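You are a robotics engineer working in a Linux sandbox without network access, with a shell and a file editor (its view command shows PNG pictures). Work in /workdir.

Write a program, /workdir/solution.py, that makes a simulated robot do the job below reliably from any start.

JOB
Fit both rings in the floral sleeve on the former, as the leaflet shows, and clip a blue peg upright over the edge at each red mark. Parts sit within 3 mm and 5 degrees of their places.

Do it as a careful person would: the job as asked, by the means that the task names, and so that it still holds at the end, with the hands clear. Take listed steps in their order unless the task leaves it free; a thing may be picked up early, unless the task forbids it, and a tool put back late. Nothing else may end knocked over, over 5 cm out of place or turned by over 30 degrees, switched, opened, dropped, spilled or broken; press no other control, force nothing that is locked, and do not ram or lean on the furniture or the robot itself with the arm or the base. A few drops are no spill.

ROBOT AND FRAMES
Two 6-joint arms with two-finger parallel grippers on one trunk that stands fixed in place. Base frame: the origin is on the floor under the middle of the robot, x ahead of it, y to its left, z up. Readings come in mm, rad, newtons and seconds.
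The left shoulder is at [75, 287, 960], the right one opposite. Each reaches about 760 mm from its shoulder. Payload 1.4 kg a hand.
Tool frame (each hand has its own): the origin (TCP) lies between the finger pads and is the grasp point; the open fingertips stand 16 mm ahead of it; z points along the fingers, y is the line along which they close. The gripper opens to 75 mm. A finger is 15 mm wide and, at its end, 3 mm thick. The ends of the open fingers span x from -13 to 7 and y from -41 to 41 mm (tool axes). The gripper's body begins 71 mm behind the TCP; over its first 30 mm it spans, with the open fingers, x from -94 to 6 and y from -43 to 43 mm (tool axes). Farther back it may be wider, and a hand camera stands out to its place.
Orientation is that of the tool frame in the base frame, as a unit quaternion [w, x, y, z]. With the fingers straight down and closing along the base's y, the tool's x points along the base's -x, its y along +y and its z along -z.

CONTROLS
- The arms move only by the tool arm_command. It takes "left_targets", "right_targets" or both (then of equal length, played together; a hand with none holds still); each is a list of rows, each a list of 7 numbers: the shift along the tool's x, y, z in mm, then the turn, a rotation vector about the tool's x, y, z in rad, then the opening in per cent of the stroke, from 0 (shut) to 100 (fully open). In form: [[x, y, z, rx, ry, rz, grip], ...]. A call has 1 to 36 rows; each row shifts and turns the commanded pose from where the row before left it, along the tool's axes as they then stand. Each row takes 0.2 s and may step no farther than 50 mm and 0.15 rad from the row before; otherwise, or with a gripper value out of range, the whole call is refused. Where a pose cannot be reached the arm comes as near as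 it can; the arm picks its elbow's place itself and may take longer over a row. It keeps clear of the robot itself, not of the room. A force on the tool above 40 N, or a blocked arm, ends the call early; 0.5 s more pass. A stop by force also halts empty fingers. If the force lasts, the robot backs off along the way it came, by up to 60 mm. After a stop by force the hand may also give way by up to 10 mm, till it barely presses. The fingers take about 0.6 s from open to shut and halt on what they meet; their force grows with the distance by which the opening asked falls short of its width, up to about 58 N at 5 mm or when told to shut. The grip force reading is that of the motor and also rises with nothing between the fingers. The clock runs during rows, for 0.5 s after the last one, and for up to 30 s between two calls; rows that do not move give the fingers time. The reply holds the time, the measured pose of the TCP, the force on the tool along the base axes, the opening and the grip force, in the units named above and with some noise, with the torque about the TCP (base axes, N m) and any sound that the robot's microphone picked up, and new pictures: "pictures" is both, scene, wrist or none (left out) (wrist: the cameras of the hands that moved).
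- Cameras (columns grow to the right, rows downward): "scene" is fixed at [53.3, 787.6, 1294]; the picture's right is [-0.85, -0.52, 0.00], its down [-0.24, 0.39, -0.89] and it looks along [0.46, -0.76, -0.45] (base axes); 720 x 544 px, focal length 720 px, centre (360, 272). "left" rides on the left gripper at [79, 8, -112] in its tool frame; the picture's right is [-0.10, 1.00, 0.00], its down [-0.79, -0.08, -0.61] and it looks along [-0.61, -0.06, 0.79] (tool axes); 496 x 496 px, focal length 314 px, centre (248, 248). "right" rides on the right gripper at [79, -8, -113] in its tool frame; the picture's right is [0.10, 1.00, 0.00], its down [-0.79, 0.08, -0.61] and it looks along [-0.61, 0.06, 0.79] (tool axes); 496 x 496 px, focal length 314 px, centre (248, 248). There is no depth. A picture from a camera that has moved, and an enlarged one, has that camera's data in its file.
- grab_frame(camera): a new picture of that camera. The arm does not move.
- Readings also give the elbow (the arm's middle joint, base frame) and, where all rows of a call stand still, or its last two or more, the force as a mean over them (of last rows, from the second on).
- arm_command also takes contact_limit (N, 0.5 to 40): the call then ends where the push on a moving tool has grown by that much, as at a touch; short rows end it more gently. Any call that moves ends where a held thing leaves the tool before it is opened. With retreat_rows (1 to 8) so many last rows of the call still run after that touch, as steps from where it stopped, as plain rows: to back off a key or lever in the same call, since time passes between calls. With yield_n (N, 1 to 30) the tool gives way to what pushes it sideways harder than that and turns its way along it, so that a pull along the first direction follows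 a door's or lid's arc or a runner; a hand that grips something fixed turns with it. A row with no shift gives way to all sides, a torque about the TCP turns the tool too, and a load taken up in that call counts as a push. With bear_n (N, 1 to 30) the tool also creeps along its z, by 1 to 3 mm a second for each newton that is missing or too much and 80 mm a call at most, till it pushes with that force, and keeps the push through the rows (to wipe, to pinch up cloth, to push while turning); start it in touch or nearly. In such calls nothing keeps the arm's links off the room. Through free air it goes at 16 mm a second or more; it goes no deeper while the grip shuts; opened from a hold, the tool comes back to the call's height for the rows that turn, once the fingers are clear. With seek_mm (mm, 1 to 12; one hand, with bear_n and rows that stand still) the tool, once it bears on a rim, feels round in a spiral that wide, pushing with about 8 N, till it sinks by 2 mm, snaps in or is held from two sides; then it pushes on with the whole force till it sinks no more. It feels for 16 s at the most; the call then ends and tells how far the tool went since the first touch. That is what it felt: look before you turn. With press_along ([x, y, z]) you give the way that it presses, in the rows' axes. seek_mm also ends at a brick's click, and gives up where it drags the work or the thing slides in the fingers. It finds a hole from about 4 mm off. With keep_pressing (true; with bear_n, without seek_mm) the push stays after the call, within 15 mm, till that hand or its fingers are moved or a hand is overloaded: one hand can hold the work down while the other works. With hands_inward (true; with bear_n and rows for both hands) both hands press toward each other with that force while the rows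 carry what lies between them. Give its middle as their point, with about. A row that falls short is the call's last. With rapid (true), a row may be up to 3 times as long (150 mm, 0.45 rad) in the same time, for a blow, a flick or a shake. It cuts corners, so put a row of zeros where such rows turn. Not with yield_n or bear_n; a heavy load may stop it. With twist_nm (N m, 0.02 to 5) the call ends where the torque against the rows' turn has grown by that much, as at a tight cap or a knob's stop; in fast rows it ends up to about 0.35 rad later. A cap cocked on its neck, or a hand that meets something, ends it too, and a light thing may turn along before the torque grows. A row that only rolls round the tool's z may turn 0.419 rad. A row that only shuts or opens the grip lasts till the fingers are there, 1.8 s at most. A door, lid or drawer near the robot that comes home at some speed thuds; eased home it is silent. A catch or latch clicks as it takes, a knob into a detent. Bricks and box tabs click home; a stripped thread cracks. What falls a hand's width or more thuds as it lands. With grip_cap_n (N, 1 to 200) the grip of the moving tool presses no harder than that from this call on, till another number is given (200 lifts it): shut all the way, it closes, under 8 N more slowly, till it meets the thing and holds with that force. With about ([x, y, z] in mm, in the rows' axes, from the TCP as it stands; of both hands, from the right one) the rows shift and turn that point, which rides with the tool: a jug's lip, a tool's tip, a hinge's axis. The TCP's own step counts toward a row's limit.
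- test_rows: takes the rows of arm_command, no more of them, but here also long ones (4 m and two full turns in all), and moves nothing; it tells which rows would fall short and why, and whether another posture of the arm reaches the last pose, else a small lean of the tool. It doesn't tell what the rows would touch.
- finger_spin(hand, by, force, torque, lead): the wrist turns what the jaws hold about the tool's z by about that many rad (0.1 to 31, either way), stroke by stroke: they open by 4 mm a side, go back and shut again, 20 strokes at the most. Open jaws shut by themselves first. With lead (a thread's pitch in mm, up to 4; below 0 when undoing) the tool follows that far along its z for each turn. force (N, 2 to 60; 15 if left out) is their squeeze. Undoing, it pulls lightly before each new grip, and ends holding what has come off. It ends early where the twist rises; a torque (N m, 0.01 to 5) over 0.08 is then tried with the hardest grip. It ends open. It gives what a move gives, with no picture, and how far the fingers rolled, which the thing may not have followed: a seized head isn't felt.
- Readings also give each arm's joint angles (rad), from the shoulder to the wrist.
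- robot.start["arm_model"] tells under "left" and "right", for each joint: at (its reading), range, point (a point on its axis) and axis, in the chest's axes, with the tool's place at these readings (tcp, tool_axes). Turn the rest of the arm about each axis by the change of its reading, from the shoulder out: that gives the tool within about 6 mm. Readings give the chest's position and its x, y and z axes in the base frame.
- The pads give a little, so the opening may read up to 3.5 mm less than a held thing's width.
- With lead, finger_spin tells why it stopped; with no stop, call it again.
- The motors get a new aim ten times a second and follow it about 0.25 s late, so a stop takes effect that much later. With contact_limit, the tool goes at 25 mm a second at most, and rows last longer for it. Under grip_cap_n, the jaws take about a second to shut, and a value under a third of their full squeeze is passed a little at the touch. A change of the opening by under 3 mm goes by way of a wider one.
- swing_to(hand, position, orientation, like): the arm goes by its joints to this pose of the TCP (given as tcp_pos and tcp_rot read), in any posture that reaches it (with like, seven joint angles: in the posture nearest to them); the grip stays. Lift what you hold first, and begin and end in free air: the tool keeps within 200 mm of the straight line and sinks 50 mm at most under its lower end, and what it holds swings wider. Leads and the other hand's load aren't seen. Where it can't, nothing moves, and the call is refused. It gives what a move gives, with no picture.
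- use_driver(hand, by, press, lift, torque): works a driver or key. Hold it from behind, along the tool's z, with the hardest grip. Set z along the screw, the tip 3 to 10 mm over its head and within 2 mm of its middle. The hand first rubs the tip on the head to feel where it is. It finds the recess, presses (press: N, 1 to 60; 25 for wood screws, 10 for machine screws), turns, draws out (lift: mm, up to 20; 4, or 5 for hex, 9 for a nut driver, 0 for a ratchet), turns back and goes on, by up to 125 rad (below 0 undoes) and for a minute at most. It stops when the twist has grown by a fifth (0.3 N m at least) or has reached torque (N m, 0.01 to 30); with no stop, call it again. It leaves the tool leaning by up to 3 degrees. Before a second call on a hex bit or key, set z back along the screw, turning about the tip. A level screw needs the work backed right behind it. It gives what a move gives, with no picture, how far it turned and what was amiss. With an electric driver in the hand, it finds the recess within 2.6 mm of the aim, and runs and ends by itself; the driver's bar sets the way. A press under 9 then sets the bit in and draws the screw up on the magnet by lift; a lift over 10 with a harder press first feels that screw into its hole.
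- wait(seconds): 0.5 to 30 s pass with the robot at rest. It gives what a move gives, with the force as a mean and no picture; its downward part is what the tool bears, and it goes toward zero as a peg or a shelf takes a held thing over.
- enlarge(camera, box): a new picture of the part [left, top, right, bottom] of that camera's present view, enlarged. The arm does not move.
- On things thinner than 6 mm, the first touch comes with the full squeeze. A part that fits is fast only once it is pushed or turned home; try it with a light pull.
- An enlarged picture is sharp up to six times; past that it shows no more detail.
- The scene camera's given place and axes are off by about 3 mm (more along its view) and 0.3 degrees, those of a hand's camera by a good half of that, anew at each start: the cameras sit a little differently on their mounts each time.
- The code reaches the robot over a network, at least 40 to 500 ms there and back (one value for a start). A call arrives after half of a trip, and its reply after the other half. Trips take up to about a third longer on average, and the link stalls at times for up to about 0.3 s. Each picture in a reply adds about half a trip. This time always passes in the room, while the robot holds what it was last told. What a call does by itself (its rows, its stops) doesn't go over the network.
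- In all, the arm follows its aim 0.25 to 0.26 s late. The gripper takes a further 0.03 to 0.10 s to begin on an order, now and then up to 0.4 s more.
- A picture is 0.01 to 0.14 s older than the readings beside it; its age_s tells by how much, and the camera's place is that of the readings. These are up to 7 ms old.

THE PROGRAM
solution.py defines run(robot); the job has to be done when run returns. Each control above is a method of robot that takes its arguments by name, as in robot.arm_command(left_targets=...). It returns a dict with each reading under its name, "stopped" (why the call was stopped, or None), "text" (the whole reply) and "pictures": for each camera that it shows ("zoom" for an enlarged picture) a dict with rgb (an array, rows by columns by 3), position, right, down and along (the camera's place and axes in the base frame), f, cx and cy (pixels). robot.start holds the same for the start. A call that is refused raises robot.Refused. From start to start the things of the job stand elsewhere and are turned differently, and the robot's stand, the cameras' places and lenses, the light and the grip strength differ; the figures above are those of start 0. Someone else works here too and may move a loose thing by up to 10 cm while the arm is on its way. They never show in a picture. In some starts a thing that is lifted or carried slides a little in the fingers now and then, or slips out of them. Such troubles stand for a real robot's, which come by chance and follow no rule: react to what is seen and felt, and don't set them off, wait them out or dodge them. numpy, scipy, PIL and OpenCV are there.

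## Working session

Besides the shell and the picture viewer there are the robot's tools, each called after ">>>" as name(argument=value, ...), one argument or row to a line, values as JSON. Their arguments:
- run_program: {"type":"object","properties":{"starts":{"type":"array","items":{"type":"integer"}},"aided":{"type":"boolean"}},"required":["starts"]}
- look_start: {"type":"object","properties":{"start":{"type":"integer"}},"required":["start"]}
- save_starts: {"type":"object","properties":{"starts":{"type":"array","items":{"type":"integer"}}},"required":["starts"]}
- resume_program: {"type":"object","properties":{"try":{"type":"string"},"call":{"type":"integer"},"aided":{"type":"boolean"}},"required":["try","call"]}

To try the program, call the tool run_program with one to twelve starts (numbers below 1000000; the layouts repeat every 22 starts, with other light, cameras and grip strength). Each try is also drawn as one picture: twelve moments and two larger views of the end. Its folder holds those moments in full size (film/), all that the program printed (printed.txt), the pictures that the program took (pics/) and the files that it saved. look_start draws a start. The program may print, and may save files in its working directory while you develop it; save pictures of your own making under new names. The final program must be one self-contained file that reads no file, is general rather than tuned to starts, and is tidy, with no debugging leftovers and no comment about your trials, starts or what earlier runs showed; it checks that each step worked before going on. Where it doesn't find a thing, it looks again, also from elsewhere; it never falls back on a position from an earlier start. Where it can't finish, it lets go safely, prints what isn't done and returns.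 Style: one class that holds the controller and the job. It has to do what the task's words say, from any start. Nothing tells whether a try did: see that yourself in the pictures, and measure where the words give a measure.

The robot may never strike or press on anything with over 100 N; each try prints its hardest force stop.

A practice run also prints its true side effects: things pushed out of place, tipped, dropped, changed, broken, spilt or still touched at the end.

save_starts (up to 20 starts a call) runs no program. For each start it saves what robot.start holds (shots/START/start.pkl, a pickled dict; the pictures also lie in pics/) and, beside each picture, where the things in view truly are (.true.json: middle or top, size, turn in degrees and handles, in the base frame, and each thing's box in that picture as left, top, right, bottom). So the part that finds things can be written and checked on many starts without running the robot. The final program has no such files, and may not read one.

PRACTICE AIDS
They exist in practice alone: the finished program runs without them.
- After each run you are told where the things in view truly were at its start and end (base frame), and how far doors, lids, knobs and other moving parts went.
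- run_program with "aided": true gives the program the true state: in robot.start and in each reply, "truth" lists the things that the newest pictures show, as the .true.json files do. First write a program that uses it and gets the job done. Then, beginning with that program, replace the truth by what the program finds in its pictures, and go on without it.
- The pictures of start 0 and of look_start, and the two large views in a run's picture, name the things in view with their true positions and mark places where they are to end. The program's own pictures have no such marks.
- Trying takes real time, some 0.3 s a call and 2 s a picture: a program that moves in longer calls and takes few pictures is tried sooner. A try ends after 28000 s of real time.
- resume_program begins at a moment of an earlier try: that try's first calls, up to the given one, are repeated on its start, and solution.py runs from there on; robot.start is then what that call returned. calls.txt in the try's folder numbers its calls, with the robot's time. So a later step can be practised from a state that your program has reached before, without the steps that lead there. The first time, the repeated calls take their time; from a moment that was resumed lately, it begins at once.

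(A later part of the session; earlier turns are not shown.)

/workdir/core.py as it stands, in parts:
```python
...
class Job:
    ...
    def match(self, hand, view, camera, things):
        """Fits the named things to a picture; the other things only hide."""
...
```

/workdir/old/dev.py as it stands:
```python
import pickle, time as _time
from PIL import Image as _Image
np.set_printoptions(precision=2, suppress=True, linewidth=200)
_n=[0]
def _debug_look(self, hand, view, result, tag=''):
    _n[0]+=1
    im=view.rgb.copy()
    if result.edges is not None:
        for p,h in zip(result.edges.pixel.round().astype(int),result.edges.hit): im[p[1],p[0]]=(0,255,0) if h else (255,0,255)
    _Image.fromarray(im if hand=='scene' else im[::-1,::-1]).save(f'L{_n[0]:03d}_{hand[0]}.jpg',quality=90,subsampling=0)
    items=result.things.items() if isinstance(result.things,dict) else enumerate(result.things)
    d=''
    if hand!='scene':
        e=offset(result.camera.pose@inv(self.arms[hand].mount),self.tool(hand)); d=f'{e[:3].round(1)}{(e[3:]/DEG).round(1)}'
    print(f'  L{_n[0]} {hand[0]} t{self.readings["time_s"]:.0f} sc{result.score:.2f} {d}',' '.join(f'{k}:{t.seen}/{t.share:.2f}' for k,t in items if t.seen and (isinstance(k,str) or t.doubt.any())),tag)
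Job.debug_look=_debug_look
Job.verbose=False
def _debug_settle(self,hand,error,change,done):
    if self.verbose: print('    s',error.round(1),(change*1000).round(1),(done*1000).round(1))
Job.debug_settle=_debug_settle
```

```bash
cd /workdir && cat job.py && cat dev.py
```

```text
    # ------------------------------------------------------------ finding things

    def furnish(self):
        """The kit as it is laid out on its board."""
        flat = doubt([0.3, 0.3, 0], [0, 0, 0.2])
        self.world = {'board': thing(board_solids(), np.eye(4)),
                      'former': thing(former_solids(), np.eye(4), doubt([0.5, 0.5, 0], [0, 0, 1]), flat),
                      'plain': thing(ring_solids(False), pose(PLAIN_REST), doubt([1, 1, 0], 0), flat),
                      'spoked': thing(ring_solids(True), pose(SPOKED_REST), doubt([1, 1, 0], [0, 0, 1]), flat)}
        self.world.update({slot: thing(peg_solids(PEG_ON_RAIL), racked_peg(slot)) for slot in range(9)})

    def board_from(self, hand, view):
        """Looks for the board in a picture, beginning at its row of blue pegs."""
        arm = self.arms[hand]
        eye = forward(arm.chain, arm.q)[0] @ arm.mount
        rack = np.mean(PEG_SLOTS, 0)
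        for pixels in blue_patches(view):
            points = cast(view, eye, pixels, BOARD_HEIGHT + rack[2])
            along = np.linalg.eigh(np.cov(points[:, :2].T))[1][:, 1]
            ends = np.percentile(points[:, :2] @ along, [1, 99])
            if not 150 < ends[1] - ends[0] < 450:
                continue
            middle = points.mean(0) + np.r_[along, 0] * (ends.mean() - points.mean(0)[:2] @ along)
            facing = wrap(bearing(along) + np.pi / 2, np.pi)
            for yaw in facing + np.array([0, -7, 7, 180]) * DEG:
                place = inv(pose(middle, yaw=yaw) @ pose(-rack)) @ eye
                lever = carry(place[:3, 3] - rack)
                camera = Rec(pose=place, doubt=lever @ doubt(12, 3) @ lever.T, screens=self.camera(hand).screens)
                result = fit(view, camera, list(self.world.values()))
                self.debug_look(hand, view, result)
                if found(result.things[0], 0.72, 200) and found(result.things[1], 0.8, 150):
                    yaw = yaw_of(eye @ inv(result.camera.pose))
                    self.board = pose(eye[:3, 3], yaw=yaw) @ pose(-result.camera.pose[:3, 3])
                    self.learn(hand, result.camera.pose @ inv(arm.mount), result.camera.pose[:3, 3], result.camera.doubt)
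                    return True
        return False

    def register(self, hand):
        """Ties the second arm's readings to the board; its first picture may lie far from where it is expected."""
        arm = self.arms[hand]
        for aside, distance in ((0, 480), (-15, 420), (15, 520)):
            self.go(hand, self.vantage(hand, np.array([-40, 0, 40.0]), aside * DEG, distance))
            view, camera = self.snap(hand), self.camera(hand)
            for pan, nod in sorted(product((0, -6, 6), (0, -6, 6)), key=np.linalg.norm):
                seed = moved(camera, camera.pose @ pose(axes=turn(np.array([nod, pan, 0]) * DEG)))
                result = self.match(hand, view, seed, self.world)
                self.debug_look(hand, view, result)
                if found(result.things['board'], 0.72, 150) and found(result.things['former'], 0.8, 120):
                    self.learn(hand, result.camera.pose @ inv(arm.mount), result.camera.pose[:3, 3], result.camera.doubt)
                    return view
        raise Trouble(f'the {hand} camera does not find the board')

    def survey(self):
        """Finds the board, and ties both arms to it."""
        def scan(hand, y, heading):
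            place = pose([330, y, BOARD_HEIGHT + 280], tool_axes(heading * DEG, 15 * DEG))
            self.swing(hand, inverse(self.arms[hand].chain, place)[0])
            return self.snap(hand)

        self.furnish()
        for arm in self.arms.values():
            arm.sightings.clear()
        calibrated = self.calibrate_camera('left', scan('left', 330, 0))
        for y, heading in ((-300, 10), (-340, 25), (-380, -5), (-200, 25), (-200, -15)):
            view = scan('right', y, heading)
            self.calibrate_camera('right', view)
            if self.board_from('right', view):
                break
        else:
            raise Trouble('the board is not found')
        view = self.register('left')
        if not calibrated:
            self.calibrate_camera('left', view)
        self.world['sleeve'] = thing(sleeve_solids(), pose(SLEEVE_REST), doubt([3, 3, 0], 0), doubt([0.3, 0.3, 0], 0))

    def sweep(self, hand, name, sight, radius):
        """Searches a picture for a thing that is not where it was: on the former, and on the board within that radius."""
        item = self.world[name]
        grid = np.array(list(product(np.arange(-radius, radius + 1, 45.0), repeat=2)))
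        height, unsure = (0, doubt([18, 18, 0], 0)) if name == 'sleeve' else (9, doubt([18, 18, 6], [4, 4, 0]))
        places = [(Z * HOME[name], doubt(4, [4, 4, 0]))]
        for x, y in grid[np.argsort(np.linalg.norm(grid, axis=1))]:
            place = item.pose[:3, 3] * [1, 1, 0] + [x, y, height]
            if np.hypot(x, y) < radius + 15 and np.hypot(*place[:2]) > 90:
                places.append((place, unsure))
        best = None
        for place, unsure in places:
            for yaw in np.array([0, 40, 80] if name == 'spoked' else [0]) * DEG:
                seed = moved(item, pose(place, yaw=yaw_of(item.pose) + yaw), unsure + doubt(0, [0, 0, 10 * (name == 'spoked')]))
                trial = self.match(hand, sight.view, sight.camera, {name: seed})
                if found(trial.things[name], 0.7, 100) and (best is None or trial.score > best.score):
                    best = trial
            if best and best.things[name].share > 0.93:
                break
        if best:
            self.debug_look(hand, sight.view, best)
            self.debug('FOUND', name, best.things[name].pose[:3, 3], lean_of(best.things[name].pose) / DEG)
            self.world[name] = best.things[name]
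        return best is not None

    def locate(self, hand, name):
        """Looks at a loose thing, and for it if it has been moved."""
        for aside, distance, radius in ((0, 400, 135), (20, 470, 180), (-20, 520, 270)):
            target = self.world[name].pose[:3, 3] * [1, 1, 0] + Z * 40
            self.travel(hand, self.vantage(hand, target, aside * DEG, distance, 45 * DEG))
            sight = self.look(hand)
            if sight.good and (found(self.world[name], 0.8, 100) or self.sweep(hand, name, sight, radius)):
                return
        raise Trouble(f'the {NAMES[name]} is not found')

    # ------------------------------------------------------------ picking up and setting down

    def descend(self, hand, goal, within, axes):
        """Comes straight down to just over the goal, and eases the finger tips onto it."""
        self.rise(hand, goal[2, 3] - self.tool(hand)[2, 3] + 2, pace=6)
        self.settle(hand, goal, within, CORNER, axes)

    def check_grip(self, hand, name, low, high):
        """Checks that the shut fingers have met something of that width."""
        self.debug('grip', self.width(hand), self.readings[hand + '_finger_force'])
        if not low < self.width(hand) < high:
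            raise Trouble(f'the fingers missed the {NAMES.get(name, "peg")}')

    def hold(self, hand, name, load, slack, slide, origin):
        """Records what the hand now holds (given in the tool's frame), how far it may slide, and where it came from."""
        arm = self.arms[hand]
        del self.world[name]
        lever = carry(load.pose[:3, 3] - CORNER)
        arm.held, arm.load, load.slack, load.slide = name, load, slack, lever @ slide @ lever.T
        arm.origin, arm.held_width = origin, self.width(hand)
        self.unsure_hold(hand, 1.2, 2.5)

    def unsure_hold(self, hand, shift, turn_deg):
        """Allows for the held thing having slid or turned between the finger tips."""
        load = self.arms[hand].load
        lever = carry(load.pose[:3, 3] - CORNER)
        load.doubt = lever @ doubt(shift, turn_deg) @ lever.T

    def take(self, hand, name, grasp, opening, widths):
        """Comes down on a thing from above, looks whether all is still in its place, and shuts the fingers on it."""
        self.arms[hand].grip = 100 * opening / STROKE
        before = self.world[name].pose
        self.travel(hand, raised(grasp, 55))
        for height in (22, 0):
            self.look(hand)
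            item = self.world[name]
            if not found(item, 0.62) or np.linalg.norm(item.pose[:3, 3] - before[:3, 3]) > 8:
                raise Trouble(f'the {NAMES[name]} has moved')
            if 'sleeve' in self.world and self.world['sleeve'].seen > 60 and not found(self.world['sleeve'], 0.4):
                raise Trouble('the sleeve has moved')
            goal = pose(item.pose[:3, 3] - before[:3, 3]) @ grasp
            if height:
                self.go(hand, raised(goal, height), pace=20)
        axes = tool_axes(bearing(goal[:3, 1]) - np.pi / 2, 0)
        self.settle(hand, raised(goal, 18), spread([2, 1.5, 6], 2), CORNER, axes)
        self.descend(hand, goal, spread([2, 1.5, 1.2], 1.5), axes)
        self.set_grip(hand, 0)
        self.check_grip(hand, name, *widths)
        tool = self.tool(hand)
        sideways = ((apply(tool, CORNER) - apply(goal, CORNER)) @ tool[:3, 1]) * tool[:3, 1]
        self.hold(hand, name, reframed(moved(item, pose(sideways) @ item.pose), inv(tool)), doubt(0.3, 0.3), doubt(3.5, 6), tool)

    def let_go(self, hand, opening):
        arm = self.arms[hand]
        self.world[arm.held], arm.held, arm.load = self.carried(hand), None, None
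        self.set_grip(hand, opening)

    def watch(self, hand, point, size, own=True):
        """Looks at what the hand holds with the other hand's camera, and with its own where asked or needed."""
        seen = False
        for eye in (hand, other(hand)) if own else (other(hand), hand):
            if eye != hand or not seen:
                self.look(eye, *((None, None) if eye == hand else (point, size)))
                seen |= found(self.arms[hand].load, 0.55, 15)
        if not seen:
            raise Trouble(f'the {NAMES.get(self.arms[hand].held, "peg")} is not seen in the fingers')

    def carrying_tilt(self, hand, radius, height, depth):
        """The least tilt of a pinch on a round edge that can be brought to that height on the former, and its heading."""
        headings = bearing(-self.shoulder(hand)) - np.array([35, 30, 25, 20]) * DEG
        body, former = hand_body(9, self.arms[hand].mount), self.world['former']
        body, posts = thing(body, np.eye(4)), thing(former.solids[2:], former.pose)
        for tilt, heading in product(np.arange(30, 80, 2) * DEG, headings):
            tool = rim_pinch(radius, height, depth, heading, tilt)
            if self.reach(hand, tool) > 22 and gap(moved(body, tool), posts) > 7:
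                return tilt, heading
        return 80 * DEG, headings[0]

    def rim_grasp(self, hand, name, radius, height, depth, tilts):
        """A pinch on a round thing's edge that is within reach and clear of its neighbours."""
        place = self.world[name].pose
        toward = bearing(place[:3, 3] - self.shoulder(hand)) - yaw_of(place)
        best = None
        for tilt in np.arange(min(tilts), tilts[1] + 1e-3, 3 * DEG):
            for aside in np.array([-12, -24, 0, -36, 12, -48, -60, -72]) * DEG:
                grasp = place @ rim_pinch(radius, height, depth, toward + aside, tilt)
                sunk = max(-apply(grasp, CORNER)[2], 0)
                grasp = raised(grasp, sunk)
                if self.reach(hand, grasp, raised(grasp, 55)) > 9:
                    room = min(self.clearance(hand, raised(grasp, 2 * (sunk > 0)), 22, name), 6)
                    if best is None or room > best[0] + 0.5:
                        best = room, grasp
            if best and best[0] >= 6:
                break
        if best is None or best[0] < 0.5:
            raise Trouble(f'the {NAMES[name]} cannot be reached')
        self.debug('plan', name, np.array(tilts) / DEG, best[0], np.arccos(-best[1][2, 2]) / DEG)
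        return best[1]

    def line_up(self, hand, goal, within, point, size):
        """Watches the held ring or sleeve and corrects the hand, till it stands at the pose that goal gives."""
        arm = self.arms[hand]
        for attempt in range(7):
            self.settle(hand, goal(), 0.75 * within, arm.load.pose[:3, 3])
            self.watch(hand, point, size, own=attempt % 3 == 0)
            error = offset(goal() @ arm.load.pose, self.carried(hand).pose)
            self.debug('lower', error[:3], error[3:] / DEG)
            if (np.abs(error) < within * (1 + attempt / 8)).all():
                return
        raise Trouble(f'the {NAMES[arm.held]} does not line up')

    def lower_round(self, hand, heading, height):
        """Carries the held ring or sleeve over the former's posts and down round them, nearly to that height.

        Returns the function that gives the tool's pose for a height of the part.
        """
        arm = self.arms[hand]

        def stage(z):
            load, middle = self.carried(hand).pose, self.world['former'].pose[:3, 3] + Z * z
            tool = pose(middle, turn(np.cross(load[:3, 2], Z)) @ load[:3, :3]) @ inv(arm.load.pose)
            tool = about(middle, Z * wrap(heading + np.pi / 2 - bearing(tool[:3, 1]))) @ tool
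            return self.leaned(hand, tool, middle, np.interp(z - height, (0, 40), (8, 20)))

        above = POST_TOP + 35
        start = self.carried(hand).pose[:3, 3]
        self.rise(hand, 25)
        self.go(hand, self.leaned(hand, raised(self.tool(hand), above - start[2] - 25), start + Z * above), stage(above))
        self.unsure_hold(hand, 1.5, 5)
        self.watch(hand, Z * 150, 420)
        self.go(hand, stage(above - 15), stage(100), stage(height + 12), pace=25)
        self.watch(hand, Z * 60, 260)
        return stage

    def set_down(self, hand, stage, height, within, point, size):
        """Lines the held part up at that height and lowers it home; where it lands on an edge, it is slid off it."""
        arm = self.arms[hand]
        home = HOME[arm.held]
        drawn_in = pose(1.0 * unit(self.shoulder(hand) * [1, 1, 0]))    # the hand strays outward as it sinks
        self.line_up(hand, lambda: drawn_in @ stage(height), within, point, size)
        self.rise(hand, home - 3.5 - self.carried(hand).pose[2, 3], pace=4)
        for _ in range(4):
            self.watch(hand, point, size, own=False)
            error = offset(stage(home) @ arm.load.pose, self.carried(hand).pose)
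            self.debug('seated', error[:3], error[3:] / DEG)
            if np.hypot(*error[:2]) < 2.2 and error[2] > -2.2:
                return
            self.settle(hand, stage(home - 1), spread([1, 1, 2.5], [1.5, 1.5, 4]), arm.load.pose[:3, 3], tries=2)

    # ------------------------------------------------------------ the rings and the sleeve

    def in_place(self, name, shift=2.6, lean=2.5):
        """Whether the last look found that part at its place on the former."""
        item = self.world[name]
        error = item.pose[:3, 3] + item.pose[:3, 2] * SLEEVE_HEIGHT / 2 * (name == 'sleeve')
        error = error - self.world['former'].pose[:3, 3] - Z * (HOME[name] + SLEEVE_HEIGHT / 2 * (name == 'sleeve'))
        self.debug('placed', name, error, lean_of(item.pose) / DEG, item.seen, item.share)
        return found(item, 0.55) and np.linalg.norm(error) < shift and lean_of(item.pose) < lean * DEG

    def confirm(self, hand, name, point, size):
        """Looks whether a part that was let go has come to its place."""
        for _ in range(2):
            self.look(hand, point, size)
            if self.in_place(name):
                return self.fitted.add(name)
        raise Trouble(f'the {NAMES[name]} is not in its place')

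    def fit_plain_ring(self):
        """Drops the plain ring round the former's step."""
        hand = 'left'
        tilt, heading = self.carrying_tilt(hand, RING, STEP_TOP + 7, 5)
        self.travel('right', self.vantage('right', Z * 80, 28 * DEG, 420))
        self.look('right')
        if self.arms[hand].held is None:
            self.locate(hand, 'sleeve')
            self.locate(hand, 'plain')
            if self.in_place('plain'):
                return self.fitted.add('plain')
            self.take(hand, 'plain', self.rim_grasp(hand, 'plain', RING, 0, 5, (tilt, 58 * DEG)), 22, (0.8, 4))
        stage = self.lower_round(hand, heading, STEP_TOP + 7.5)
        self.line_up(hand, lambda: stage(STEP_TOP + 7.5), spread([1, 1, 2], [0.9, 0.9, 5]), Z * 60, 260)
        self.let_go(hand, 9)
        self.world['plain'] = moved(self.world['plain'], raised(self.world['former'].pose, HOME['plain'] + 1),
                                    doubt([1, 1, 2], [1.5, 1.5, 0]))
        self.go(hand, self.leaned(hand, raised(self.tool(hand), 140), self.tool(hand)[:3, 3] + Z * 140), pace=30)
        self.confirm('right', 'plain', Z * 30, 220)

    def fit_sleeve(self):
        """Stands the sleeve on the former's ledge, round the plain ring."""
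        hand = 'left'
        tilt, heading = self.carrying_tilt(hand, SLEEVE, RIM + 10, 8)
        if self.arms[hand].held is None:
            self.locate(hand, 'sleeve')
            if self.in_place('sleeve'):
                return self.fitted.add('sleeve')
            grasp = self.rim_grasp(hand, 'sleeve', SLEEVE - 0.3, SLEEVE_HEIGHT, 8, (tilt, 72 * DEG))
            self.take(hand, 'sleeve', grasp, 16, (-1, 3))
        stage = self.lower_round(hand, heading, LEDGE + 9)
        self.set_down(hand, stage, LEDGE + 9, spread([1, 1, 2], [0.9, 0.9, 5]), Z * 70, 260)
        self.let_go(hand, 12)
        self.world['sleeve'].doubt = doubt(1, [1, 1, 0])
        self.world['sleeve'].slack = doubt([0.4, 0.4, 0.2], [0.1, 0.1, 0])
        self.rise(hand, 25)
        self.confirm('right', 'sleeve', Z * 70, 260)

    def hub_grasp(self, hand, seat):
        """A pinch on the spoked ring's hub with which it is best brought to its seat."""
        rest, facing = self.world['spoked'].pose, bearing(-self.shoulder(hand)) - yaw_of(seat)
        best, most = None, -np.inf
        for tilt, aside in product(range(26, 61, 2), (-5, 0, 5, -10)):
            hold = pinch(Z * 3.0, facing + aside * DEG, tilt * DEG)
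            spare = min(self.reach(hand, raised(seat @ hold, 10)), 24)
            if spare > most + 1 and self.reach(hand, rest @ hold) > 9 and self.clearance(hand, rest @ hold, 54, 'spoked') > 2:
                best, most = rest @ hold, spare
        if best is None:
            raise Trouble('the spoked ring cannot be reached')
        self.debug('hold', np.arccos(-best[2, 2]) / DEG, most)
        return best

    def fit_spoked_ring(self):
        """Lays the spoked ring in the sleeve's top, hub up, with its spokes in the posts' notches."""
        hand = 'right'
        arm = self.arms[hand]

        def seat(ring, z=SEAT):
            former = self.world['former'].pose
            middle = (former[:3, 3] + apply(self.world['sleeve'].pose, Z * SLEEVE_HEIGHT)) / 2
            return pose([*middle[:2], z], yaw=yaw_of(ring.pose) + wrap(yaw_of(former) - yaw_of(ring.pose), 120 * DEG))

        def stage(z):
            place = seat(self.carried(hand), z)
            return self.leaned(hand, place @ inv(arm.load.pose), place[:3, 3], np.interp(z - SEAT, (12, 45), (8, 20)))

        self.world.pop('plain', None)
        self.travel('left', self.vantage('left', Z * RIM, -8 * DEG, 400, 36 * DEG))
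        self.look('left')
        if arm.held is None:
            self.locate(hand, 'spoked')
            self.take(hand, 'spoked', self.hub_grasp(hand, seat(self.world['spoked'])), 54, (35, 42))
        self.rise(hand, 25)
        start = self.carried(hand).pose[:3, 3]
        lift = max(SEAT + 50 - start[2], 0)
        self.go(hand, self.leaned(hand, raised(self.tool(hand), lift), start + Z * lift), stage(SEAT + 45))
        self.unsure_hold(hand, 1.5, 3)
        self.watch(hand, Z * (RIM + 20), 260)
        self.go(hand, stage(SEAT + 20), pace=12)
        self.set_down(hand, stage, SEAT + 12, spread([0.9, 0.9, 3], 1.1), Z * RIM, 220)
        self.let_go(hand, 52)
        self.world['spoked'].doubt = doubt(1, 1)
        self.world['sleeve'].doubt = doubt([1, 1, 0.5], [0.5, 0.5, 0])
        self.rise(hand, 30)
        self.confirm('left', 'spoked', Z * RIM, 220)
        ring = self.world['spoked']
        ring.pose = ring.pose @ pose(yaw=120 * DEG * round((yaw_of(self.world['former'].pose) - yaw_of(ring.pose)) / (120 * DEG)))
import pickle, base64, zlib, time as _time, traceback
from PIL import Image as _Image
np.set_printoptions(precision=2, suppress=True, linewidth=220)
_n=[0]; SAVE=False
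_log=open('log.txt','w',buffering=1)
def _debug(self,*a):
    print(f'[{self.robot.count} t{self.readings.get("time_s",0):.0f}]',*[round(float(x),2) if isinstance(x,(float,np.floating)) else x for x in a],file=_log)
Job.debug=_debug
_last=[None,None]
def _debug_look(self, hand, view, result, load=None):
    if load is None or _last[0] is not view:
        _n[0]+=1; _last[0]=view; _last[1]=view.rgb.copy()
    im=_last[1]
    if result.edges is not None:
        for p,h in zip(result.edges.pixel.round().astype(int).clip(0,np.array(im.shape[1::-1])-1),result.edges.hit): im[p[1],p[0]]=((0,255,0) if load is None else (255,255,0)) if h else (255,0,255)
    _Image.fromarray(im[::-1,::-1]).save(f'L{_n[0]:03d}_{hand[0]}.jpg',quality=90,subsampling=0)
    items=result.things.items() if isinstance(result.things,dict) else zip(self.world,result.things)
    e=offset(result.camera.pose@inv(self.arms[hand].mount),self.tool(hand)) if load is None else offset(result.things['load'].pose,load.pose)
    self.debug(f'  L{_n[0]}{hand[0]} sc{result.score:.2f} {e[:3].round(1)}{(e[3:]/DEG).round(1)}',' '.join(f'{k}:{t.seen}/{t.share:.2f}' for k,t in items if t.seen and (isinstance(k,str) or t.doubt.any())))
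Job.debug_look=_debug_look
Job.verbose=False
def _debug_settle(self,hand,error,change,done):
    if self.verbose: self.debug('    s',error.round(1),(change*1000).round(1),(done*1000).round(1),'sag',(self.arms[hand].sag*1000).round(0))
Job.debug_settle=_debug_settle
Job.debug_settled=lambda self,hand,n,e: self.debug('   settled',n,e[:3].round(1),(e[3:]/DEG).round(1))
def skeleton(j,hand,q):
    ch=j.arms[hand].chain; m=np.eye(4); pts=[]
    for p,ax,an in zip(ch.points,ch.axes,q-ch.at):
        pts.append(apply(m,p)); m=m@about(p,ax*an)
    T=j.truly(hand,j.posture(hand,q)); pts=apply(inv(j.board),pts)
    wrist=apply(T,ch.wrist)
    sp=[(p,45) for p in np.linspace(pts[2],pts[3],8)]+[(p,50) for p in np.linspace(pts[3],wrist,3)]+[(p,45) for p in np.linspace(wrist,apply(T,[-44,0,-110]),4)]
    sp+=[(apply(T,c),r) for c,r in (((-44,0,-86),62),((-22,0,-40),45),((0,0,0),24),((86,0,-122),22))]
    return np.array([np.r_[p,r] for p,r in sp])
def arm_gap(j,hand,q):
    a,b=skeleton(j,hand,q),skeleton(j,other(hand),j.arms[other(hand)].q)
    return (np.linalg.norm(a[:,None,:3]-b[:,:3],axis=2)-a[:,3:]-b[:,3]).min()
Job.checks=False
def _debug_go(self,hand,qs):
    if not self.checks or len(qs)<2: return
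    ch=self.arms[hand].chain
    p=np.array([inverse(ch,forward(ch,q)[0])[1:] for q in qs]).min(0)
    who=' '.join(f.name for f in traceback.extract_stack()[-5:-2])
    if p[0]<3 or p[1]<0.02: self.debug('UNREACH',hand,p.round(2),who)
    if self.world and self.arms[hand].sightings:
        c=[self.clearance(hand,self.truly(hand,self.posture(hand,q)),max(self.width(hand),self.arms[hand].grip*0.75)) for q in qs]
        if min(c)<10: self.debug('NEAR',hand,np.round(c).astype(int).tolist(),who)
        g=min(arm_gap(self,hand,q) for q in qs)
        if g<45: self.debug('ARMS',hand,round(g),who)
Job.debug_go=_debug_go
_sends=open('sends.txt','w',buffering=1)
def _debug_send(self,hand,n):
    a=self.arms[hand]; print(self.robot.count,int(hand=='right'),n,self.readings['time_s'],*a.aim.round(5),*a.q.round(5),*self.readings[hand+'_contact_force'],*self.readings[hand+'_ft_torque'],file=_sends)
Job.debug_send=_debug_send
class Counted:
    def __init__(s,robot,count=0): s._r=robot; s.count=count; s.start=robot.start; s.Refused=robot.Refused; s.truth={}
    def __getattr__(s,n):
        f=getattr(s._r,n)
        def g(*a,**k):
            s.count+=1
            return f(*a,**k)
        return g
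def save(j,tag):
    d=dict(vars(j)); r=d.pop('robot'); d['readings']={k:v for k,v in d['readings'].items() if k not in('pictures','truth')}
    for a in j.arms.values(): a.lens=Rec(f=a.lens.f,centre=a.lens.centre,size=a.lens.size); a.bodies={}
    open(f'state_{r.count}_{tag}.pkl','wb').write(pickle.dumps((r.count,d))); j.debug('=== saved',tag)
def restore(robot,blob):
    count,d=pickle.loads(zlib.decompress(base64.b64decode(blob)))
    j=Job.__new__(Job); vars(j).update(d); j.robot=Counted(robot,count)
    return j
def begin(robot):
    return restore(robot,STATE) if STATE else Job(Counted(robot))
Job.debug_slid=lambda self,yes: yes and self.debug('SLID')
def _debug_step(self,step):
    if SAVE and self.world and hasattr(self.robot,'_r'): save(self,f'before_{step[0].__name__}')
    self.debug('#####',step[0].__name__,*step[1:])
Job.debug_step=_debug_step
Job.debug_wide=lambda self,yes: yes and self.debug('WIDE')
def _truth(j,t):
    t=t.get('things',[]) if isinstance(t,dict) else t
    d={x['name']:x for x in t}
    if 'spoked ring' not in d or d['spoked ring']['centre'][2]<880: return
    c=np.array(d['spoked ring']['centre']); yaw=d['spoked ring']['yaw']
    f=yaw_of(j.world['spoked'].pose) if 'spoked' in j.world else 0
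    pegs=sorted((int(round((wrap(bearing(np.array(x['centre'])-c)-f)/DEG-20)/40))%9,x['centre'][2]-905.5) for x in t if x['name']=='blue peg' and x['centre'][2]>880)
    line=f"TRUE sleeve {d.get('floral sleeve',{}).get('centre')} ring {c} "+' '.join(f'{k}:{z:+.1f}' for k,z in pegs)
    if line!=_tl[0]: j.debug(line)
    _tl[0]=line
    if 'floral sleeve' in d: _tl[1]=d['floral sleeve']['centre'][2]
_tl=['',829]
_note=Job.note
def _note2(self,reply):
    if 'heard' in reply: self.debug('HEARD',reply['heard'],' '.join(f.name for f in traceback.extract_stack()[-7:-2]))
    if reply.get('truth') and self.world: _truth(self,reply['truth'])
    return _note(self,reply)
Job.note=_note2

def _debug_sunk(self,hand,goal,point):
    a=self.arms[hand]; T=self.tool(hand); e=offset(T@pose(point),goal@pose(point)); ax=tool_axes(bearing(goal[:3,1])-np.pi/2,0)
    self.debug('SUNK',hand,'ahead,side,up',np.array([-ax[:,0]@e[:3],ax[:,1]@e[:3],e[2]]).round(1),(ax.T@e[3:]/DEG).round(1),'spare',round(inverse(a.chain,forward(a.chain,a.q)[0])[1]),'trail',((a.aim-a.q)*1e3).round())
Job.debug_sunk=_debug_sunk
```

```bash
cd /workdir && cat tl.py rl.py mb.py md.py && ls runs | tail -30 && python3 tl.py runs/036_* | cut -c1-260
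```

```text
# timeline of sleeve height: prints step at which the true sleeve z changes
import sys,re
for run in sys.argv[1:]:
    print('==',run); step='';z=829;ev=[];last='';sunk=[]
    for l in open(f'runs/{run}/log.txt'):
        if '#####' in l:
            if 'EXP' in l and 'EXP' not in step: print('  END',last.strip()[:150])
            step=l.split('#####')[1].strip()[:22]; sunk=[]
        elif 'SUNK' in l: sunk.append(re.search(r'up (\[[^]]*\])',l)[1])
        elif 'TRUE sleeve [' in l:
            n=float(re.search(r'sleeve \[[^,]*,[^,]*, ([0-9.]*)',l)[1]); last=l
            if abs(n-z)>1.5: print('  JUMP',l.split(']')[0],step,z,'->',n,sunk)
            elif n!=z: ev.append(f'{n-829:+.0f}@{step.replace("clip_peg","peg").replace("turn_former","turn")[:12]}')
            z=n
    print('  ',' | '.join(ev)); 
    if 'EXP' not in step: print('  END',last.strip()[:150])
import sys,re,numpy as np
np.set_printoptions(precision=1,suppress=True,linewidth=200)
for run in sys.argv[1:]:
    S={int(l.split()[0]):np.array(l.split()[1:],float) for l in open(f'runs/{run}/sends.txt')}
    z=829;rel=None;step=''
    print('==',run)
    for l in open(f'runs/{run}/log.txt'):
        if '#####' in l: step=l.split('#####')[1].strip()[:22].replace('clip_peg ','')
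        if 'TRUE sleeve [' in l: z=float(re.search(r'sleeve \[[^,]*,[^,]*, ([0-9.]*)',l)[1])
        if 'SUNK' in l: sunk=re.search(r'up (\[[^]]*\])',l)[1]
        if l.strip().endswith('RELEASE'): rel=int(l[1:].split()[0]); z0=z
        if 'RELEASED' in l:
            a,b=S[rel],S[rel+1]; d=(b[9:15]-a[9:15])*1e3
            if abs(d).max()>2.5 or z-z0>1: print(f'{step:10s} dz{z-z0:+.0f}',d,'trail',(a[3:9]-a[9:15])*1e3,sunk)
def run(robot):
    j=begin(robot)
    method=int(np.asarray(robot.start['pictures']['left']['rgb']).astype(int).sum())%2
    widths=[(7.4,10.5,13.6),(7.4,8.4,9.4,10.4,11.4,12.4)][method]
    j.debug('METHOD',widths)
    plain=Job.let_go
    def let_go(self,hand,opening):
        if opening==28:
            arm=self.arms[hand]
            self.world[arm.held], arm.held, arm.load = self.carried(hand), None, None
            arm.grip=28/.75; self.debug('RELEASE')
            self.send(hand,[STILL+[w/.75] for w in (*widths,28)]); self.debug('RELEASED')
        else: plain(self,hand,opening)
    Job.let_go=let_go
    j.run()
    if len(j.clipped)<9 or _tl[1]>833: return
    hand,mark='right',3; arm=j.arms[hand]
    tilt=j.peg_tilt(hand,yaw_of(j.peg_place(mark))).tilt
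    try:
        for k in range(16):
            j.debug('##### EXP',k); z=_tl[1]
            peg=j.clipped[mark]; j.lift_peg(hand,peg,peg_pinch(-np.pi/2,tilt),8); del j.clipped[mark]
            j.seat_peg(hand,mark,False)
            j.clipped[mark]=peg; j.release_peg(hand)
            j.look('left',Z*105,270); j.peg_sits(mark)
            if _tl[1]>z+1: break
    except Trouble as t: print(t)
def run(robot):
    j=begin(robot)
    widths=(7.4,10.5,13.6)
    plain=Job.let_go
    def let_go(self,hand,opening):
        if opening==28:
            arm=self.arms[hand]
            self.world[arm.held], arm.held, arm.load = self.carried(hand), None, None
            arm.grip=28/.75; self.debug('RELEASE')
            self.send(hand,[STILL+[w/.75] for w in (*widths,28)]); self.debug('RELEASED')
        else: plain(self,hand,opening)
    Job.let_go=let_go
    j.run()
    if len(j.clipped)<9 or _tl[1]>834: return
    hand,mark='right',3; arm=j.arms[hand]
    tilt=j.peg_tilt(hand,yaw_of(j.peg_place(mark))).tilt
    def level():
        t=j.readings['truth']; t=t.get('things',[]) if isinstance(t,dict) else t
        c=[x for x in t if x['name']=='spoked ring'][0]['centre']; f=yaw_of(j.world['spoked'].pose)
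        z={int(round((wrap(bearing(np.array(x['centre'])-c)-f)/DEG-20)/40))%9+10*(x['name']!='blue peg'):x['centre'][2] for x in t if x['name'].startswith('blue peg')}
        return {k:v for k,v in z.items() if k%10!=3}
    def phase(tag,*secs):
        a=level()
        for s in secs: j.note(j.robot.wait(seconds=s))
        b=level(); j.debug('PHASE',tag,sum(secs),'s rise',np.mean([b[k]-a[k] for k in a if k in b]),'w',j.width(hand),'F',j.readings['right_finger_force'])
    try:
        j.debug('##### EXP')
        j.look('left',Z*105,270); j.note(j.robot.wait(seconds=0.5)); phase('free',30,30)
        peg=j.clipped[mark]; j.lift_peg(hand,peg,peg_pinch(-np.pi/2,tilt),34); del j.clipped[mark]
        j.look('left',Z*105,270); j.note(j.robot.wait(seconds=0.5)); phase('aloft',20); phase('aloft',20)
        j.set_grip(hand,6.5); phase('aloft light',20); j.set_grip(hand,0)
        j.bring_peg(hand,mark); j.look('left',Z*105,270); j.seat_peg(hand,mark,True); phase('astride',15)
        for w in (7.5,8.2,8.9,9.6,10.3,11,12):
            a=level(); j.set_grip(hand,w); b=level(); j.debug('PHASE opening',w,np.mean([b[k]-a[k] for k in a if k in b]))
            phase(f'at {w}',4)
            a=level(); j.set_grip(hand,0); b=level(); j.debug('PHASE shutting',w,np.mean([b[k]-a[k] for k in a if k in b]))
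    except Trouble as t: print(t)
027_start1
028_start0
028_start1
029_start1
030_start0
030_start1
030_start11
030_start9
031_start11
032_start11
033_start0
033_start1
033_start11
033_start14
033_start2
033_start3
034_start1
035_start0
035_start1
035_start11
035_start2
035_start3
035_start4
035_start8
035_start9
036_start13
036_start2
036_start3
036_start9
037_start3
== runs/036_start13Traceback (most recent call last):
  File "/workdir/tl.py", line 5, in <module>
    for l in open(f'runs/{run}/log.txt'):
             ~~~~^^^^^^^^^^^^^^^^^^^^^^^
FileNotFoundError: [Errno 2] No such file or directory: 'runs/runs/036_start13/log.txt'
```

```bash
cd /workdir && d=$(ls -d runs/036_* | head -1); ls $d | grep -v '^L' ; grep -v '  L[0-9]' $d/log.txt | sed -n '/##### turn_former right 0/,/##### turn_former left 1/p' | cut -c1-200 | head -90
```

```text
calls.txt
film
film.png
log.txt
pics
printed.txt
sends.txt
solution.py
[243 t268] ##### turn_former right 0 2.97
[243 t268] turn right 0 -121.12 170.0 42.0
[247 t273]    settled 1 [ 2.  -1.5 -1.7] [-0.4 -0.4 -0.1]
[248 t275] SUNK right ahead,side,up [0.3 0.2 0.8] [-0.   0.1 -0.1] spare 33 trail [ -0. -16.  -1.   0.   3.   0.]
[248 t275]    settled 0 [ 0.3  0.2 -0.8] [ 0.   0.1 -0.1]
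[249 t276] grip 17.7 54.0
[250 t276] TRUE sleeve [633.0, -59.0, 829.0] ring [634. -58. 888.] 2:-1.5 3:-1.5 4:-1.5
[253 t282] turned former [-0.06  1.61  0.  ] 169.64 169.45
[253 t282] placed spoked [-0.07 -0.02  0.26] 0.17 238 0.84
[253 t282] placed sleeve [-1.08  0.22  0.68] 0.4 231 0.96
[253 t282] ##### clip_peg right 7
[253 t282] fetch right 5 50.0 -80.0
[254 t282] TRUE sleeve [633.0, -59.0, 829.0] ring [634. -58. 888.] 4:-1.5 5:-1.5 6:-1.5
[261 t292]    settled 4 [-1.3 -0.3 -0.7] [0.1 0.  0. ]
[262 t292] HEARD thud fetch_peg lift_peg rise follow play
[262 t294] grip 5.5 53.7
[263 t294] TRUE sleeve [633.0, -59.0, 829.0] ring [634. -58. 888.] 4:-1.5 5:-1.5 6:-1.5 7:+23.5
[267 t300] TRUE sleeve [633.0, -59.0, 829.0] ring [634. -58. 888.] 4:-1.5 5:-1.5 6:-1.5 7:+15.5
[268 t302] TRUE sleeve [633.0, -59.0, 829.0] ring [634. -58. 888.] 4:-1.5 5:-1.5 6:-1.5 7:+22.5
[269 t302] TRUE sleeve [633.0, -59.0, 829.0] ring [634. -58. 888.] 4:-1.5 5:-1.5 6:-1.5 7:+24.5
[270 t303] TRUE sleeve [633.0, -59.0, 829.0] ring [634. -58. 888.] 4:-1.5 5:-1.5 6:-1.5 7:+22.5
[271 t304] TRUE sleeve [633.0, -59.0, 829.0] ring [634. -58. 888.] 4:-1.5 5:-1.5 6:-1.5 7:+23.5
[271 t305]    settled 4 [ 0.5 -1.1 -0.7] [-0.5 -0.2  0.2]
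[274 t306] peg error 22 [-0.4   1.26  0.66] [ 0.59  0.12 -0.11]
[275 t306] TRUE sleeve [633.0, -59.0, 829.0] ring [634. -58. 888.] 4:-1.5 5:-1.5 6:-1.5 7:-0.5
[275 t308] SUNK right ahead,side,up [-0.9 -0.7 -0.3] [0.3 0.9 0.1] spare 32 trail [  0. -22.  12. -17.   1.   2.]
[275 t308] RELEASE
[276 t308] TRUE sleeve [634.0, -59.0, 829.0] ring [634. -58. 888.] 4:-1.5 5:-0.5 6:-1.5 7:-0.5
[276 t310] RELEASED
[280 t312] placed spoked [ 0.08 -0.01  0.13] 0.33 184 0.93
[280 t312] placed sleeve [-0.8 -0.3  0.7] 0.42 65 0.83
[280 t312] peg placed 7 [ 0.21  0.74 -0.82] [ 0.23 -0.25  1.7 ] 88 0.95
[280 t312] ##### turn_former left 0 2.09
[281 t317] turn left 0 169.62 120.0 50.0
[285 t322]    settled 1 [-1.2  1.3  3.1] [ 0.1  0.3 -0. ]
[286 t324] SUNK left ahead,side,up [0.4 1.4 1.2] [ 0.1 -0.3 -0.1] spare 42 trail [  1. -22.  22. -24.  -2.  -2.]
[286 t324]    settled 0 [ 0.4  1.4 -1.2] [-0.1 -0.3 -0.1]
[287 t324] TRUE sleeve [633.0, -59.0, 829.0] ring [633. -59. 888.] 4:-1.5 5:-0.5 6:-1.5 7:-0.5
[287 t325] grip 17.9 54.3
[288 t325] TRUE sleeve [634.0, -60.0, 830.0] ring [635. -60. 888.] 3:-1.5 4:-0.5 5:-0.5 6:-0.5
[291 t330] turned former [ 0.56 -0.16 -0.  ] 118.66 118.57
[291 t330] placed spoked [-0.19  0.15  0.33] 0.26 330 0.83
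[291 t330] placed sleeve [-0.81 -0.24  0.52] 0.2 251 0.91
[291 t330] ##### clip_peg right 8
[292 t330] TRUE sleeve [634.0, -60.0, 830.0] ring [635. -60. 888.] 4:-1.5 5:-0.5 6:-0.5 7:-0.5
[292 t333] fetch right 4 56.0 -85.0
[297 t343]    settled 1 [ 0.8 -0.  -0.3] [ 0.  -0.3  0.5]
[298 t343] HEARD thud fetch_peg lift_peg rise follow play
[298 t345] grip 5.7 53.8
[299 t345] TRUE sleeve [634.0, -60.0, 830.0] ring [635. -60. 888.] 4:-1.5 5:-0.5 6:-0.5 7:-0.5 8:+27.5
[303 t351] TRUE sleeve [634.0, -60.0, 830.0] ring [635. -60. 888.] 4:-1.5 5:-0.5 6:-0.5 7:-0.5 8:+23.5
[304 t353] TRUE sleeve [634.0, -60.0, 830.0] ring [635. -60. 888.] 4:-1.5 5:-0.5 6:-0.5 7:-0.5 8:+17.5
[305 t354] TRUE sleeve [634.0, -60.0, 830.0] ring [635. -60. 888.] 4:-1.5 5:-0.5 6:-0.5 7:-0.5 8:+22.5
[305 t354]    settled 2 [ 0.4 -0.2  0.3] [-0.2  0.  -0. ]
[308 t356] peg error 22 [-0.4   0.47 -0.56] [ 0.32 -0.06  0.23]
[309 t356] TRUE sleeve [634.0, -60.0, 830.0] ring [635. -60. 888.] 4:-0.5 5:-0.5 6:-0.5 7:-0.5 8:+0.5
[309 t358] SUNK right ahead,side,up [ 0.6 -0.7  1.1] [-0.   0.3 -0.1] spare 32 trail [  1. -20.   8.  -8.   2.   0.]
[309 t358] RELEASE
[310 t358] TRUE sleeve [634.0, -60.0, 830.0] ring [635. -60. 888.] 4:-0.5 5:-0.5 6:-0.5 7:+0.5 8:+0.5
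[310 t360] RELEASED
[314 t362] placed spoked [ 0.01 -0.15  0.07] 0.3 156 0.95
[314 t362] placed sleeve [-1.6   0.86  1.24] 0.5 60 0.8
[314 t362] peg placed 8 [ 0.36 -0.47 -0.11] [-0.15 -0.17  1.15] 73 0.95
[314 t362] ##### clip_peg right 0
[314 t362] fetch right 3 42.0 -85.0
[319 t371]    settled 1 [ 1.1 -0.8  0.3] [ 0.1 -0.6 -0. ]
[320 t371] HEARD thud fetch_peg lift_peg rise follow play
[320 t372] grip 6.1 54.1
[321 t372] TRUE sleeve [634.0, -60.0, 830.0] ring [635. -60. 888.] 0:+31.5 4:-0.5 5:-0.5 6:-0.5 7:+0.5 8:+0.5
[325 t379] TRUE sleeve [634.0, -60.0, 830.0] ring [635. -60. 888.] 0:+23.5 4:-0.5 5:-0.5 6:-0.5 7:+0.5 8:+0.5
[325 t380]    settled 0 [ 0.3 -1.   0.2] [-0.1  0.2  0.1]
[328 t381] peg error 22 [-1.64  1.36 -0.22] [ 0.1  -0.04 -0.3 ]
[329 t381] TRUE sleeve [634.0, -60.0, 830.0] ring [635. -60. 888.] 0:+22.5 4:-0.5 5:-0.5 6:-0.5 7:+0.5 8:+0.5
[329 t382]    settled 1 [ 0.3 -0.   1.1] [ 0.  -0.   0.1]
[331 t384] peg error 22 [-0.48 -0.13 -0.85] [-0.07  0.07 -0.09]
[332 t384] TRUE sleeve [634.0, -60.0, 830.0] ring [635. -60. 888.] 0:+0.5 4:-0.5 5:-0.5 6:-0.5 7:+0.5 8:+0.5
[332 t386] SUNK right ahead,side,up [-1.2 -0.1 -0.4] [-0.1  0.1  0. ] spare 42 trail [  2. -16.  -2.  -4.   5.   0.]
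[332 t386] RELEASE
[333 t386] TRUE sleeve [634.0, -61.0, 834.0] ring [635. -59. 889.] 0:+3.5 4:+4.5 5:+3.5 6:+1.5 7:+2.5 8:+3.5
[333 t387] RELEASED
[337 t389] placed spoked [ 0.05  0.59 -0.07] 1.15 211 0.97
[337 t389] placed sleeve [-0.7  -0.93  2.12] 0.9 84 0.81
[337 t389] peg placed 0 [0.89 0.88 1.68] [ 0.07 -0.4   1.22] 86 0.93
[337 t389] ##### turn_former right 1 2.97
[337 t389] turn right 1 238.55 170.0 42.0
[341 t394]    settled 1 [-1.7  1.9  2.2] [ 0.2  0.3 -0.1]
[342 t396] SUNK right ahead,side,up [-1.3  1.   2.4] [0.2 0.2 0.1] spare 35 trail [ -2. -12.   3. -13.  -0.   0.]
[344 t398]    settled 2 [-1.2  0.7  0.8] [-0.2  0.1  0.2]
[345 t398] TRUE sleeve [633.0, -61.0, 834.0] ring [635. -59. 889.] 0:+3.5 4:+4.5 5:+3.5 6:+1.5 7:+2.5 8:+3.5
[345 t399] grip 17.9 53.8
```

```bash
cd /workdir && cat > still.py <<'E'
import sys,re,numpy as np
np.set_printoptions(precision=0,suppress=True,linewidth=200)
for run in sys.argv[1:]:
    S=[np.array(l.split(),float) for l in open(f'runs/{run}/sends.txt')]
    tags={}
    step=''
    for l in open(f'runs/{run}/log.txt'):
        m=re.match(r'\[(\d+) ',l)
        if not m: continue
        if '#####' in l: step=l.split('#####')[1].strip()[:18].replace('clip_peg','peg').replace('turn_former','turn').replace('right','R').replace('left','L')
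        tags[int(m[1])]=step
    last={};out=[]
    for s in S:
        h=int(s[1])
        if h in last and np.allclose(last[h][4:10],s[4:10]):
            k=max(t for t in tags if t<s[0]); 
            if 'EXP' not in tags[k]: out.append(f"{tags[k][:9]}:{np.abs(s[10:16]-last[h][10:16]).max()*1e3:.0f}")
        last[h]=s
    print(run,' '.join(out))
E
python3 still.py 035_start0 035_start1 035_start2 035_start3 036_start13 036_start9; python3 tl.py 035_start{0,1,2,3,4,8,9,11} 036_start{13,2,3,9} | cut -c1-230
```

```text
035_start0 fit_plain:12 fit_plain:2 fit_sleev:2 fit_sleev:1 fit_spoke:2 fit_spoke:12 turn R :12 peg R 4:16 turn L 2:2 peg L 5:2 peg R 6:7 turn R :5 peg R 7:11 peg R 7:11 peg R 7:16 turn L 0:2 peg L 8:1 peg R 0:2 turn R :10 peg R 1:11 turn L 1:6 peg L 2:2 peg R 3:12
035_start1 fit_plain:1 fit_plain:2 fit_sleev:2 fit_sleev:5 fit_spoke:4 fit_spoke:1 turn R :9 peg R 4:1 turn L 2:13 peg R 5:3 peg R 6:1 turn R :2 peg R 7:11 turn L 0:11 peg R 8:11 peg R 0:17 turn R :2 peg R 1:1 turn L 1:1 peg R 2:2 peg R 3:11
035_start2 fit_plain:12 fit_plain:4 fit_sleev:2 fit_sleev:1 fit_spoke:7 fit_spoke:2 turn R :3 peg R 4:11 turn L 2:2 peg L 5:19 peg R 6:2 turn R :2 peg R 7:19 turn L 0:5 peg L 8:7 peg R 0:4 turn R :13 peg R 1:7 turn L 1:0 peg L 2:2 peg R 3:4
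035_start3 fit_plain:5 fit_plain:1 fit_sleev:9 fit_sleev:4 fit_spoke:4 fit_spoke:2 turn R :4 peg R 4:16 turn L 2:3 peg R 5:7 peg R 6:4 turn R :5 peg R 7:0 turn L 0:4 peg R 8:1 peg R 0:10 turn R :2 peg R 1:20 turn L 1:1 peg R 2:0 peg R 2:13 peg R 3:3
036_start13 fit_plain:7 fit_plain:11 fit_sleev:9 fit_sleev:15 fit_spoke:2 fit_spoke:5 turn R :14 peg R 4:18 turn L 2:3 peg R 5:1 peg R 6:9 turn R :2 peg R 7:13 turn L 0:12 peg R 8:1 peg R 0:7 turn R :2 peg R 1:19 peg R 1:7 peg R 1:15
036_start9 fit_plain:13 fit_plain:19 fit_sleev:16 fit_sleev:2 fit_spoke:4 fit_spoke:2 turn R :10 peg R 4:5 turn L 2:2 peg R 5:5 peg R 6:7 turn R :9 peg R 7:4 peg R 7:22 peg R 7:11 turn L 0:4 peg R 8:30 peg R 0:2 turn R :7 peg R 1:8 turn L 1:2 peg R 2:16 peg R 3:8
== 035_start0
  END [480 t688] TRUE sleeve [634.0, 42.0, 832.0] ring [635.  40. 889.] 0:+1.5 1:+3.5 2:+0.5 3:+4.5 4:+2.5 5:+2.5 6:+1.5 7:+2.5 8:+1.5
  JUMP [598 t837 EXP 6 833.0 -> 835.0 ['[ 0.4 -0.   1.9]', '[-1.1  0.  -0.4]']
   +1@peg right 7 | +0@peg right 7 | +1@peg right 7 | +0@peg right 7 | +1@turn left 0  | +2@peg right 1 | +3@peg right 3 | +4@EXP 3
== 035_start1
  END [414 t509] TRUE sleeve [685.0, -58.0, 832.0] ring [686. -59. 889.] 0:+1.5 1:+3.5 2:+3.5 3:+2.5 4:+4.5 5:+1.5 6:+2.5 7:+2.5 8:+3.5
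   +1@turn left 0  | +2@turn right 1 | +3@peg right 2 | +4@EXP 4 | +5@EXP 14 | +4@EXP 14 | +5@EXP 14
== 035_start2
  END [435 t569] TRUE sleeve [635.0, -8.0, 832.0] ring [635. -10. 889.] 0:+1.5 1:+1.5 2:+3.5 3:+3.5 4:+3.5 5:+1.5 6:+2.5 7:+0.5 8:+0.5
  JUMP [623 t785 EXP 13 834.0 -> 836.0 ['[-1.3  1.5 -0.1]']
   +1@turn left 0  | +0@peg left 8 | +1@peg left 8 | +2@peg right 0 | +3@peg right 1 | +4@EXP 4 | +5@EXP 12
== 035_start3
  JUMP [308 t371 clip_peg right 0 830.0 -> 838.0 ['[-1.1  0.2 -0.3]']
   +1@fit_spoked_r | +0@fit_spoked_r | +1@peg right 8 | +10@peg right 1 | +11@peg right 2
  END [415 t516] TRUE sleeve [534.0, -107.0, 840.0] ring [ 537. -110.  890.] 0:+14.5 1:+2.5 2:+1.5 3:+0.5 4:+19.5 5:+10.5 6:+7.5 7:+5.5 8:+5.5
== 035_start4
  END [498 t760] TRUE sleeve [635.0, -58.0, 831.0] ring [635. -59. 888.] 0:+2.5 1:+1.5 2:+2.5 3:+2.5 4:+2.5 5:+1.5 6:+3.5 7:+2.5 8:+2.5
   +1@peg right 8 | +2@peg right 1 | +3@EXP 1 | +4@EXP 7 | +5@EXP 14
== 035_start8
  END [484 t691] TRUE sleeve [685.0, -58.0, 832.0] ring [686. -59. 889.] 0:+3.5 1:+2.5 2:+2.5 3:+2.5 4:+2.5 5:+3.5 6:+1.5 7:+2.5 8:+0.5
   +1@peg right 7 | +2@turn right 1 | +3@peg right 2 | +4@EXP 3 | +5@EXP 10
== 035_start9
  JUMP [319 t492 clip_peg right 0 830.0 -> 834.0 ['[0.1 0.2 0.9]']
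  JUMP [370 t570 clip_peg right 1 835.0 -> 852.0 ['[ 1.4 -0.5  1.3]', '[ 0.9 -1.  -1.4]']
  JUMP [390 t596 clip_peg right 1 853.0 -> 850.0 ['[ 1.4 -0.5  1.3]', '[ 0.9 -1.  -1.4]']
   +1@peg right 8 | +6@turn right 1 | +24@peg right 1 | +20@peg right 1 | +19@peg right 1 | +18@peg right 1 | +17@peg right 1 | +16@peg right 1 | +15@peg right 1 | +14@peg right 1 | +13@turn left 1  | +12@turn left 1 
  END [474 t735] TRUE sleeve [581.0, -109.0, 841.0] ring [ 583. -109.  888.] 0:+7.5 1:+5.5 2:+3.5 3:+1.5 4:+15.5 5:+15.5 6:+15.5 7:+15.5 8:+8.5
== 035_start11
  END [541 t640] TRUE sleeve [685.0, 42.0, 833.0] ring [686.  40. 889.] 0:+1.5 1:+2.5 2:+1.5 3:+2.5 4:+4.5 5:+4.5 6:+3.5 7:+2.5 8:+0.5
  JUMP [699 t804 EXP 10 835.0 -> 845.0 ['[-0.7  0.8 -1. ]']
   +1@turn left 0  | +0@peg left 8 | +1@peg left 8 | +2@peg left 8 | +1@peg left 8 | +2@peg left 8 | +3@peg right 1 | +4@turn left 1  | +3@turn left 1  | +4@peg left 2 | +5@EXP 2 | +6@EXP 9
== 036_start13
  JUMP [333 t386 clip_peg right 0 830.0 -> 834.0 ['[-1.2 -0.1 -0.4]']
  JUMP [365 t426 clip_peg right 1 834.0 -> 848.0 ['[0.2 0.6 1.4]']
   +1@turn left 0  | +18@peg right 1 | +19@peg right 1 | +18@peg right 1 | +19@turn left 1  | +18@turn left 1  | +17@turn left 1  | +18@turn left 1  | +17@turn left 1  | +18@turn left 1  | +17@turn left 1  | +16@turn left 1  | +17
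  END [447 t514] TRUE sleeve [628.0, -61.0, 845.0] ring [632. -59. 888.] 0:+9.5 1:+2.5 4:+23.5 5:+20.5 6:+14.5 7:+8.5 8:+6.5
== 036_start2
  END [470 t605] TRUE sleeve [634.0, -8.0, 832.0] ring [634. -10. 888.] 0:+2.5 1:+4.5 2:+0.5 3:+3.5 4:+4.5 5:+3.5 6:+1.5 7:+1.5 8:+3.5
   +1@turn left 0  | +2@turn left 1  | +3@peg right 3
== 036_start3
  JUMP [310 t369 clip_peg right 0 830.0 -> 835.0 ['[0.2 1.  0.1]']
   +1@turn left 0  | +7@peg right 3
  END [402 t492] TRUE sleeve [533.0, -108.0, 836.0] ring [ 534. -111.  889.] 0:+6.5 1:+5.5 2:+3.5 3:+5.5 4:+8.5 5:+5.5 6:+5.5 7:+3.5 8:+4.5
== 036_start9
  JUMP [248 t375 clip_peg right 7 829.0 -> 831.0 ['[ 0.1 -0.6 -0.2]']
  END [421 t659] TRUE sleeve [584.0, -109.0, 833.0] ring [ 585. -110.  888.] 0:+2.5 1:+1.5 2:+2.5 3:+3.5 4:+4.5 5:+4.5 6:+5.5 7:+0.5 8:+3.5
   +3@peg right 7 | +2@turn left 0  | +3@turn left 0  | +4@peg right 1
```

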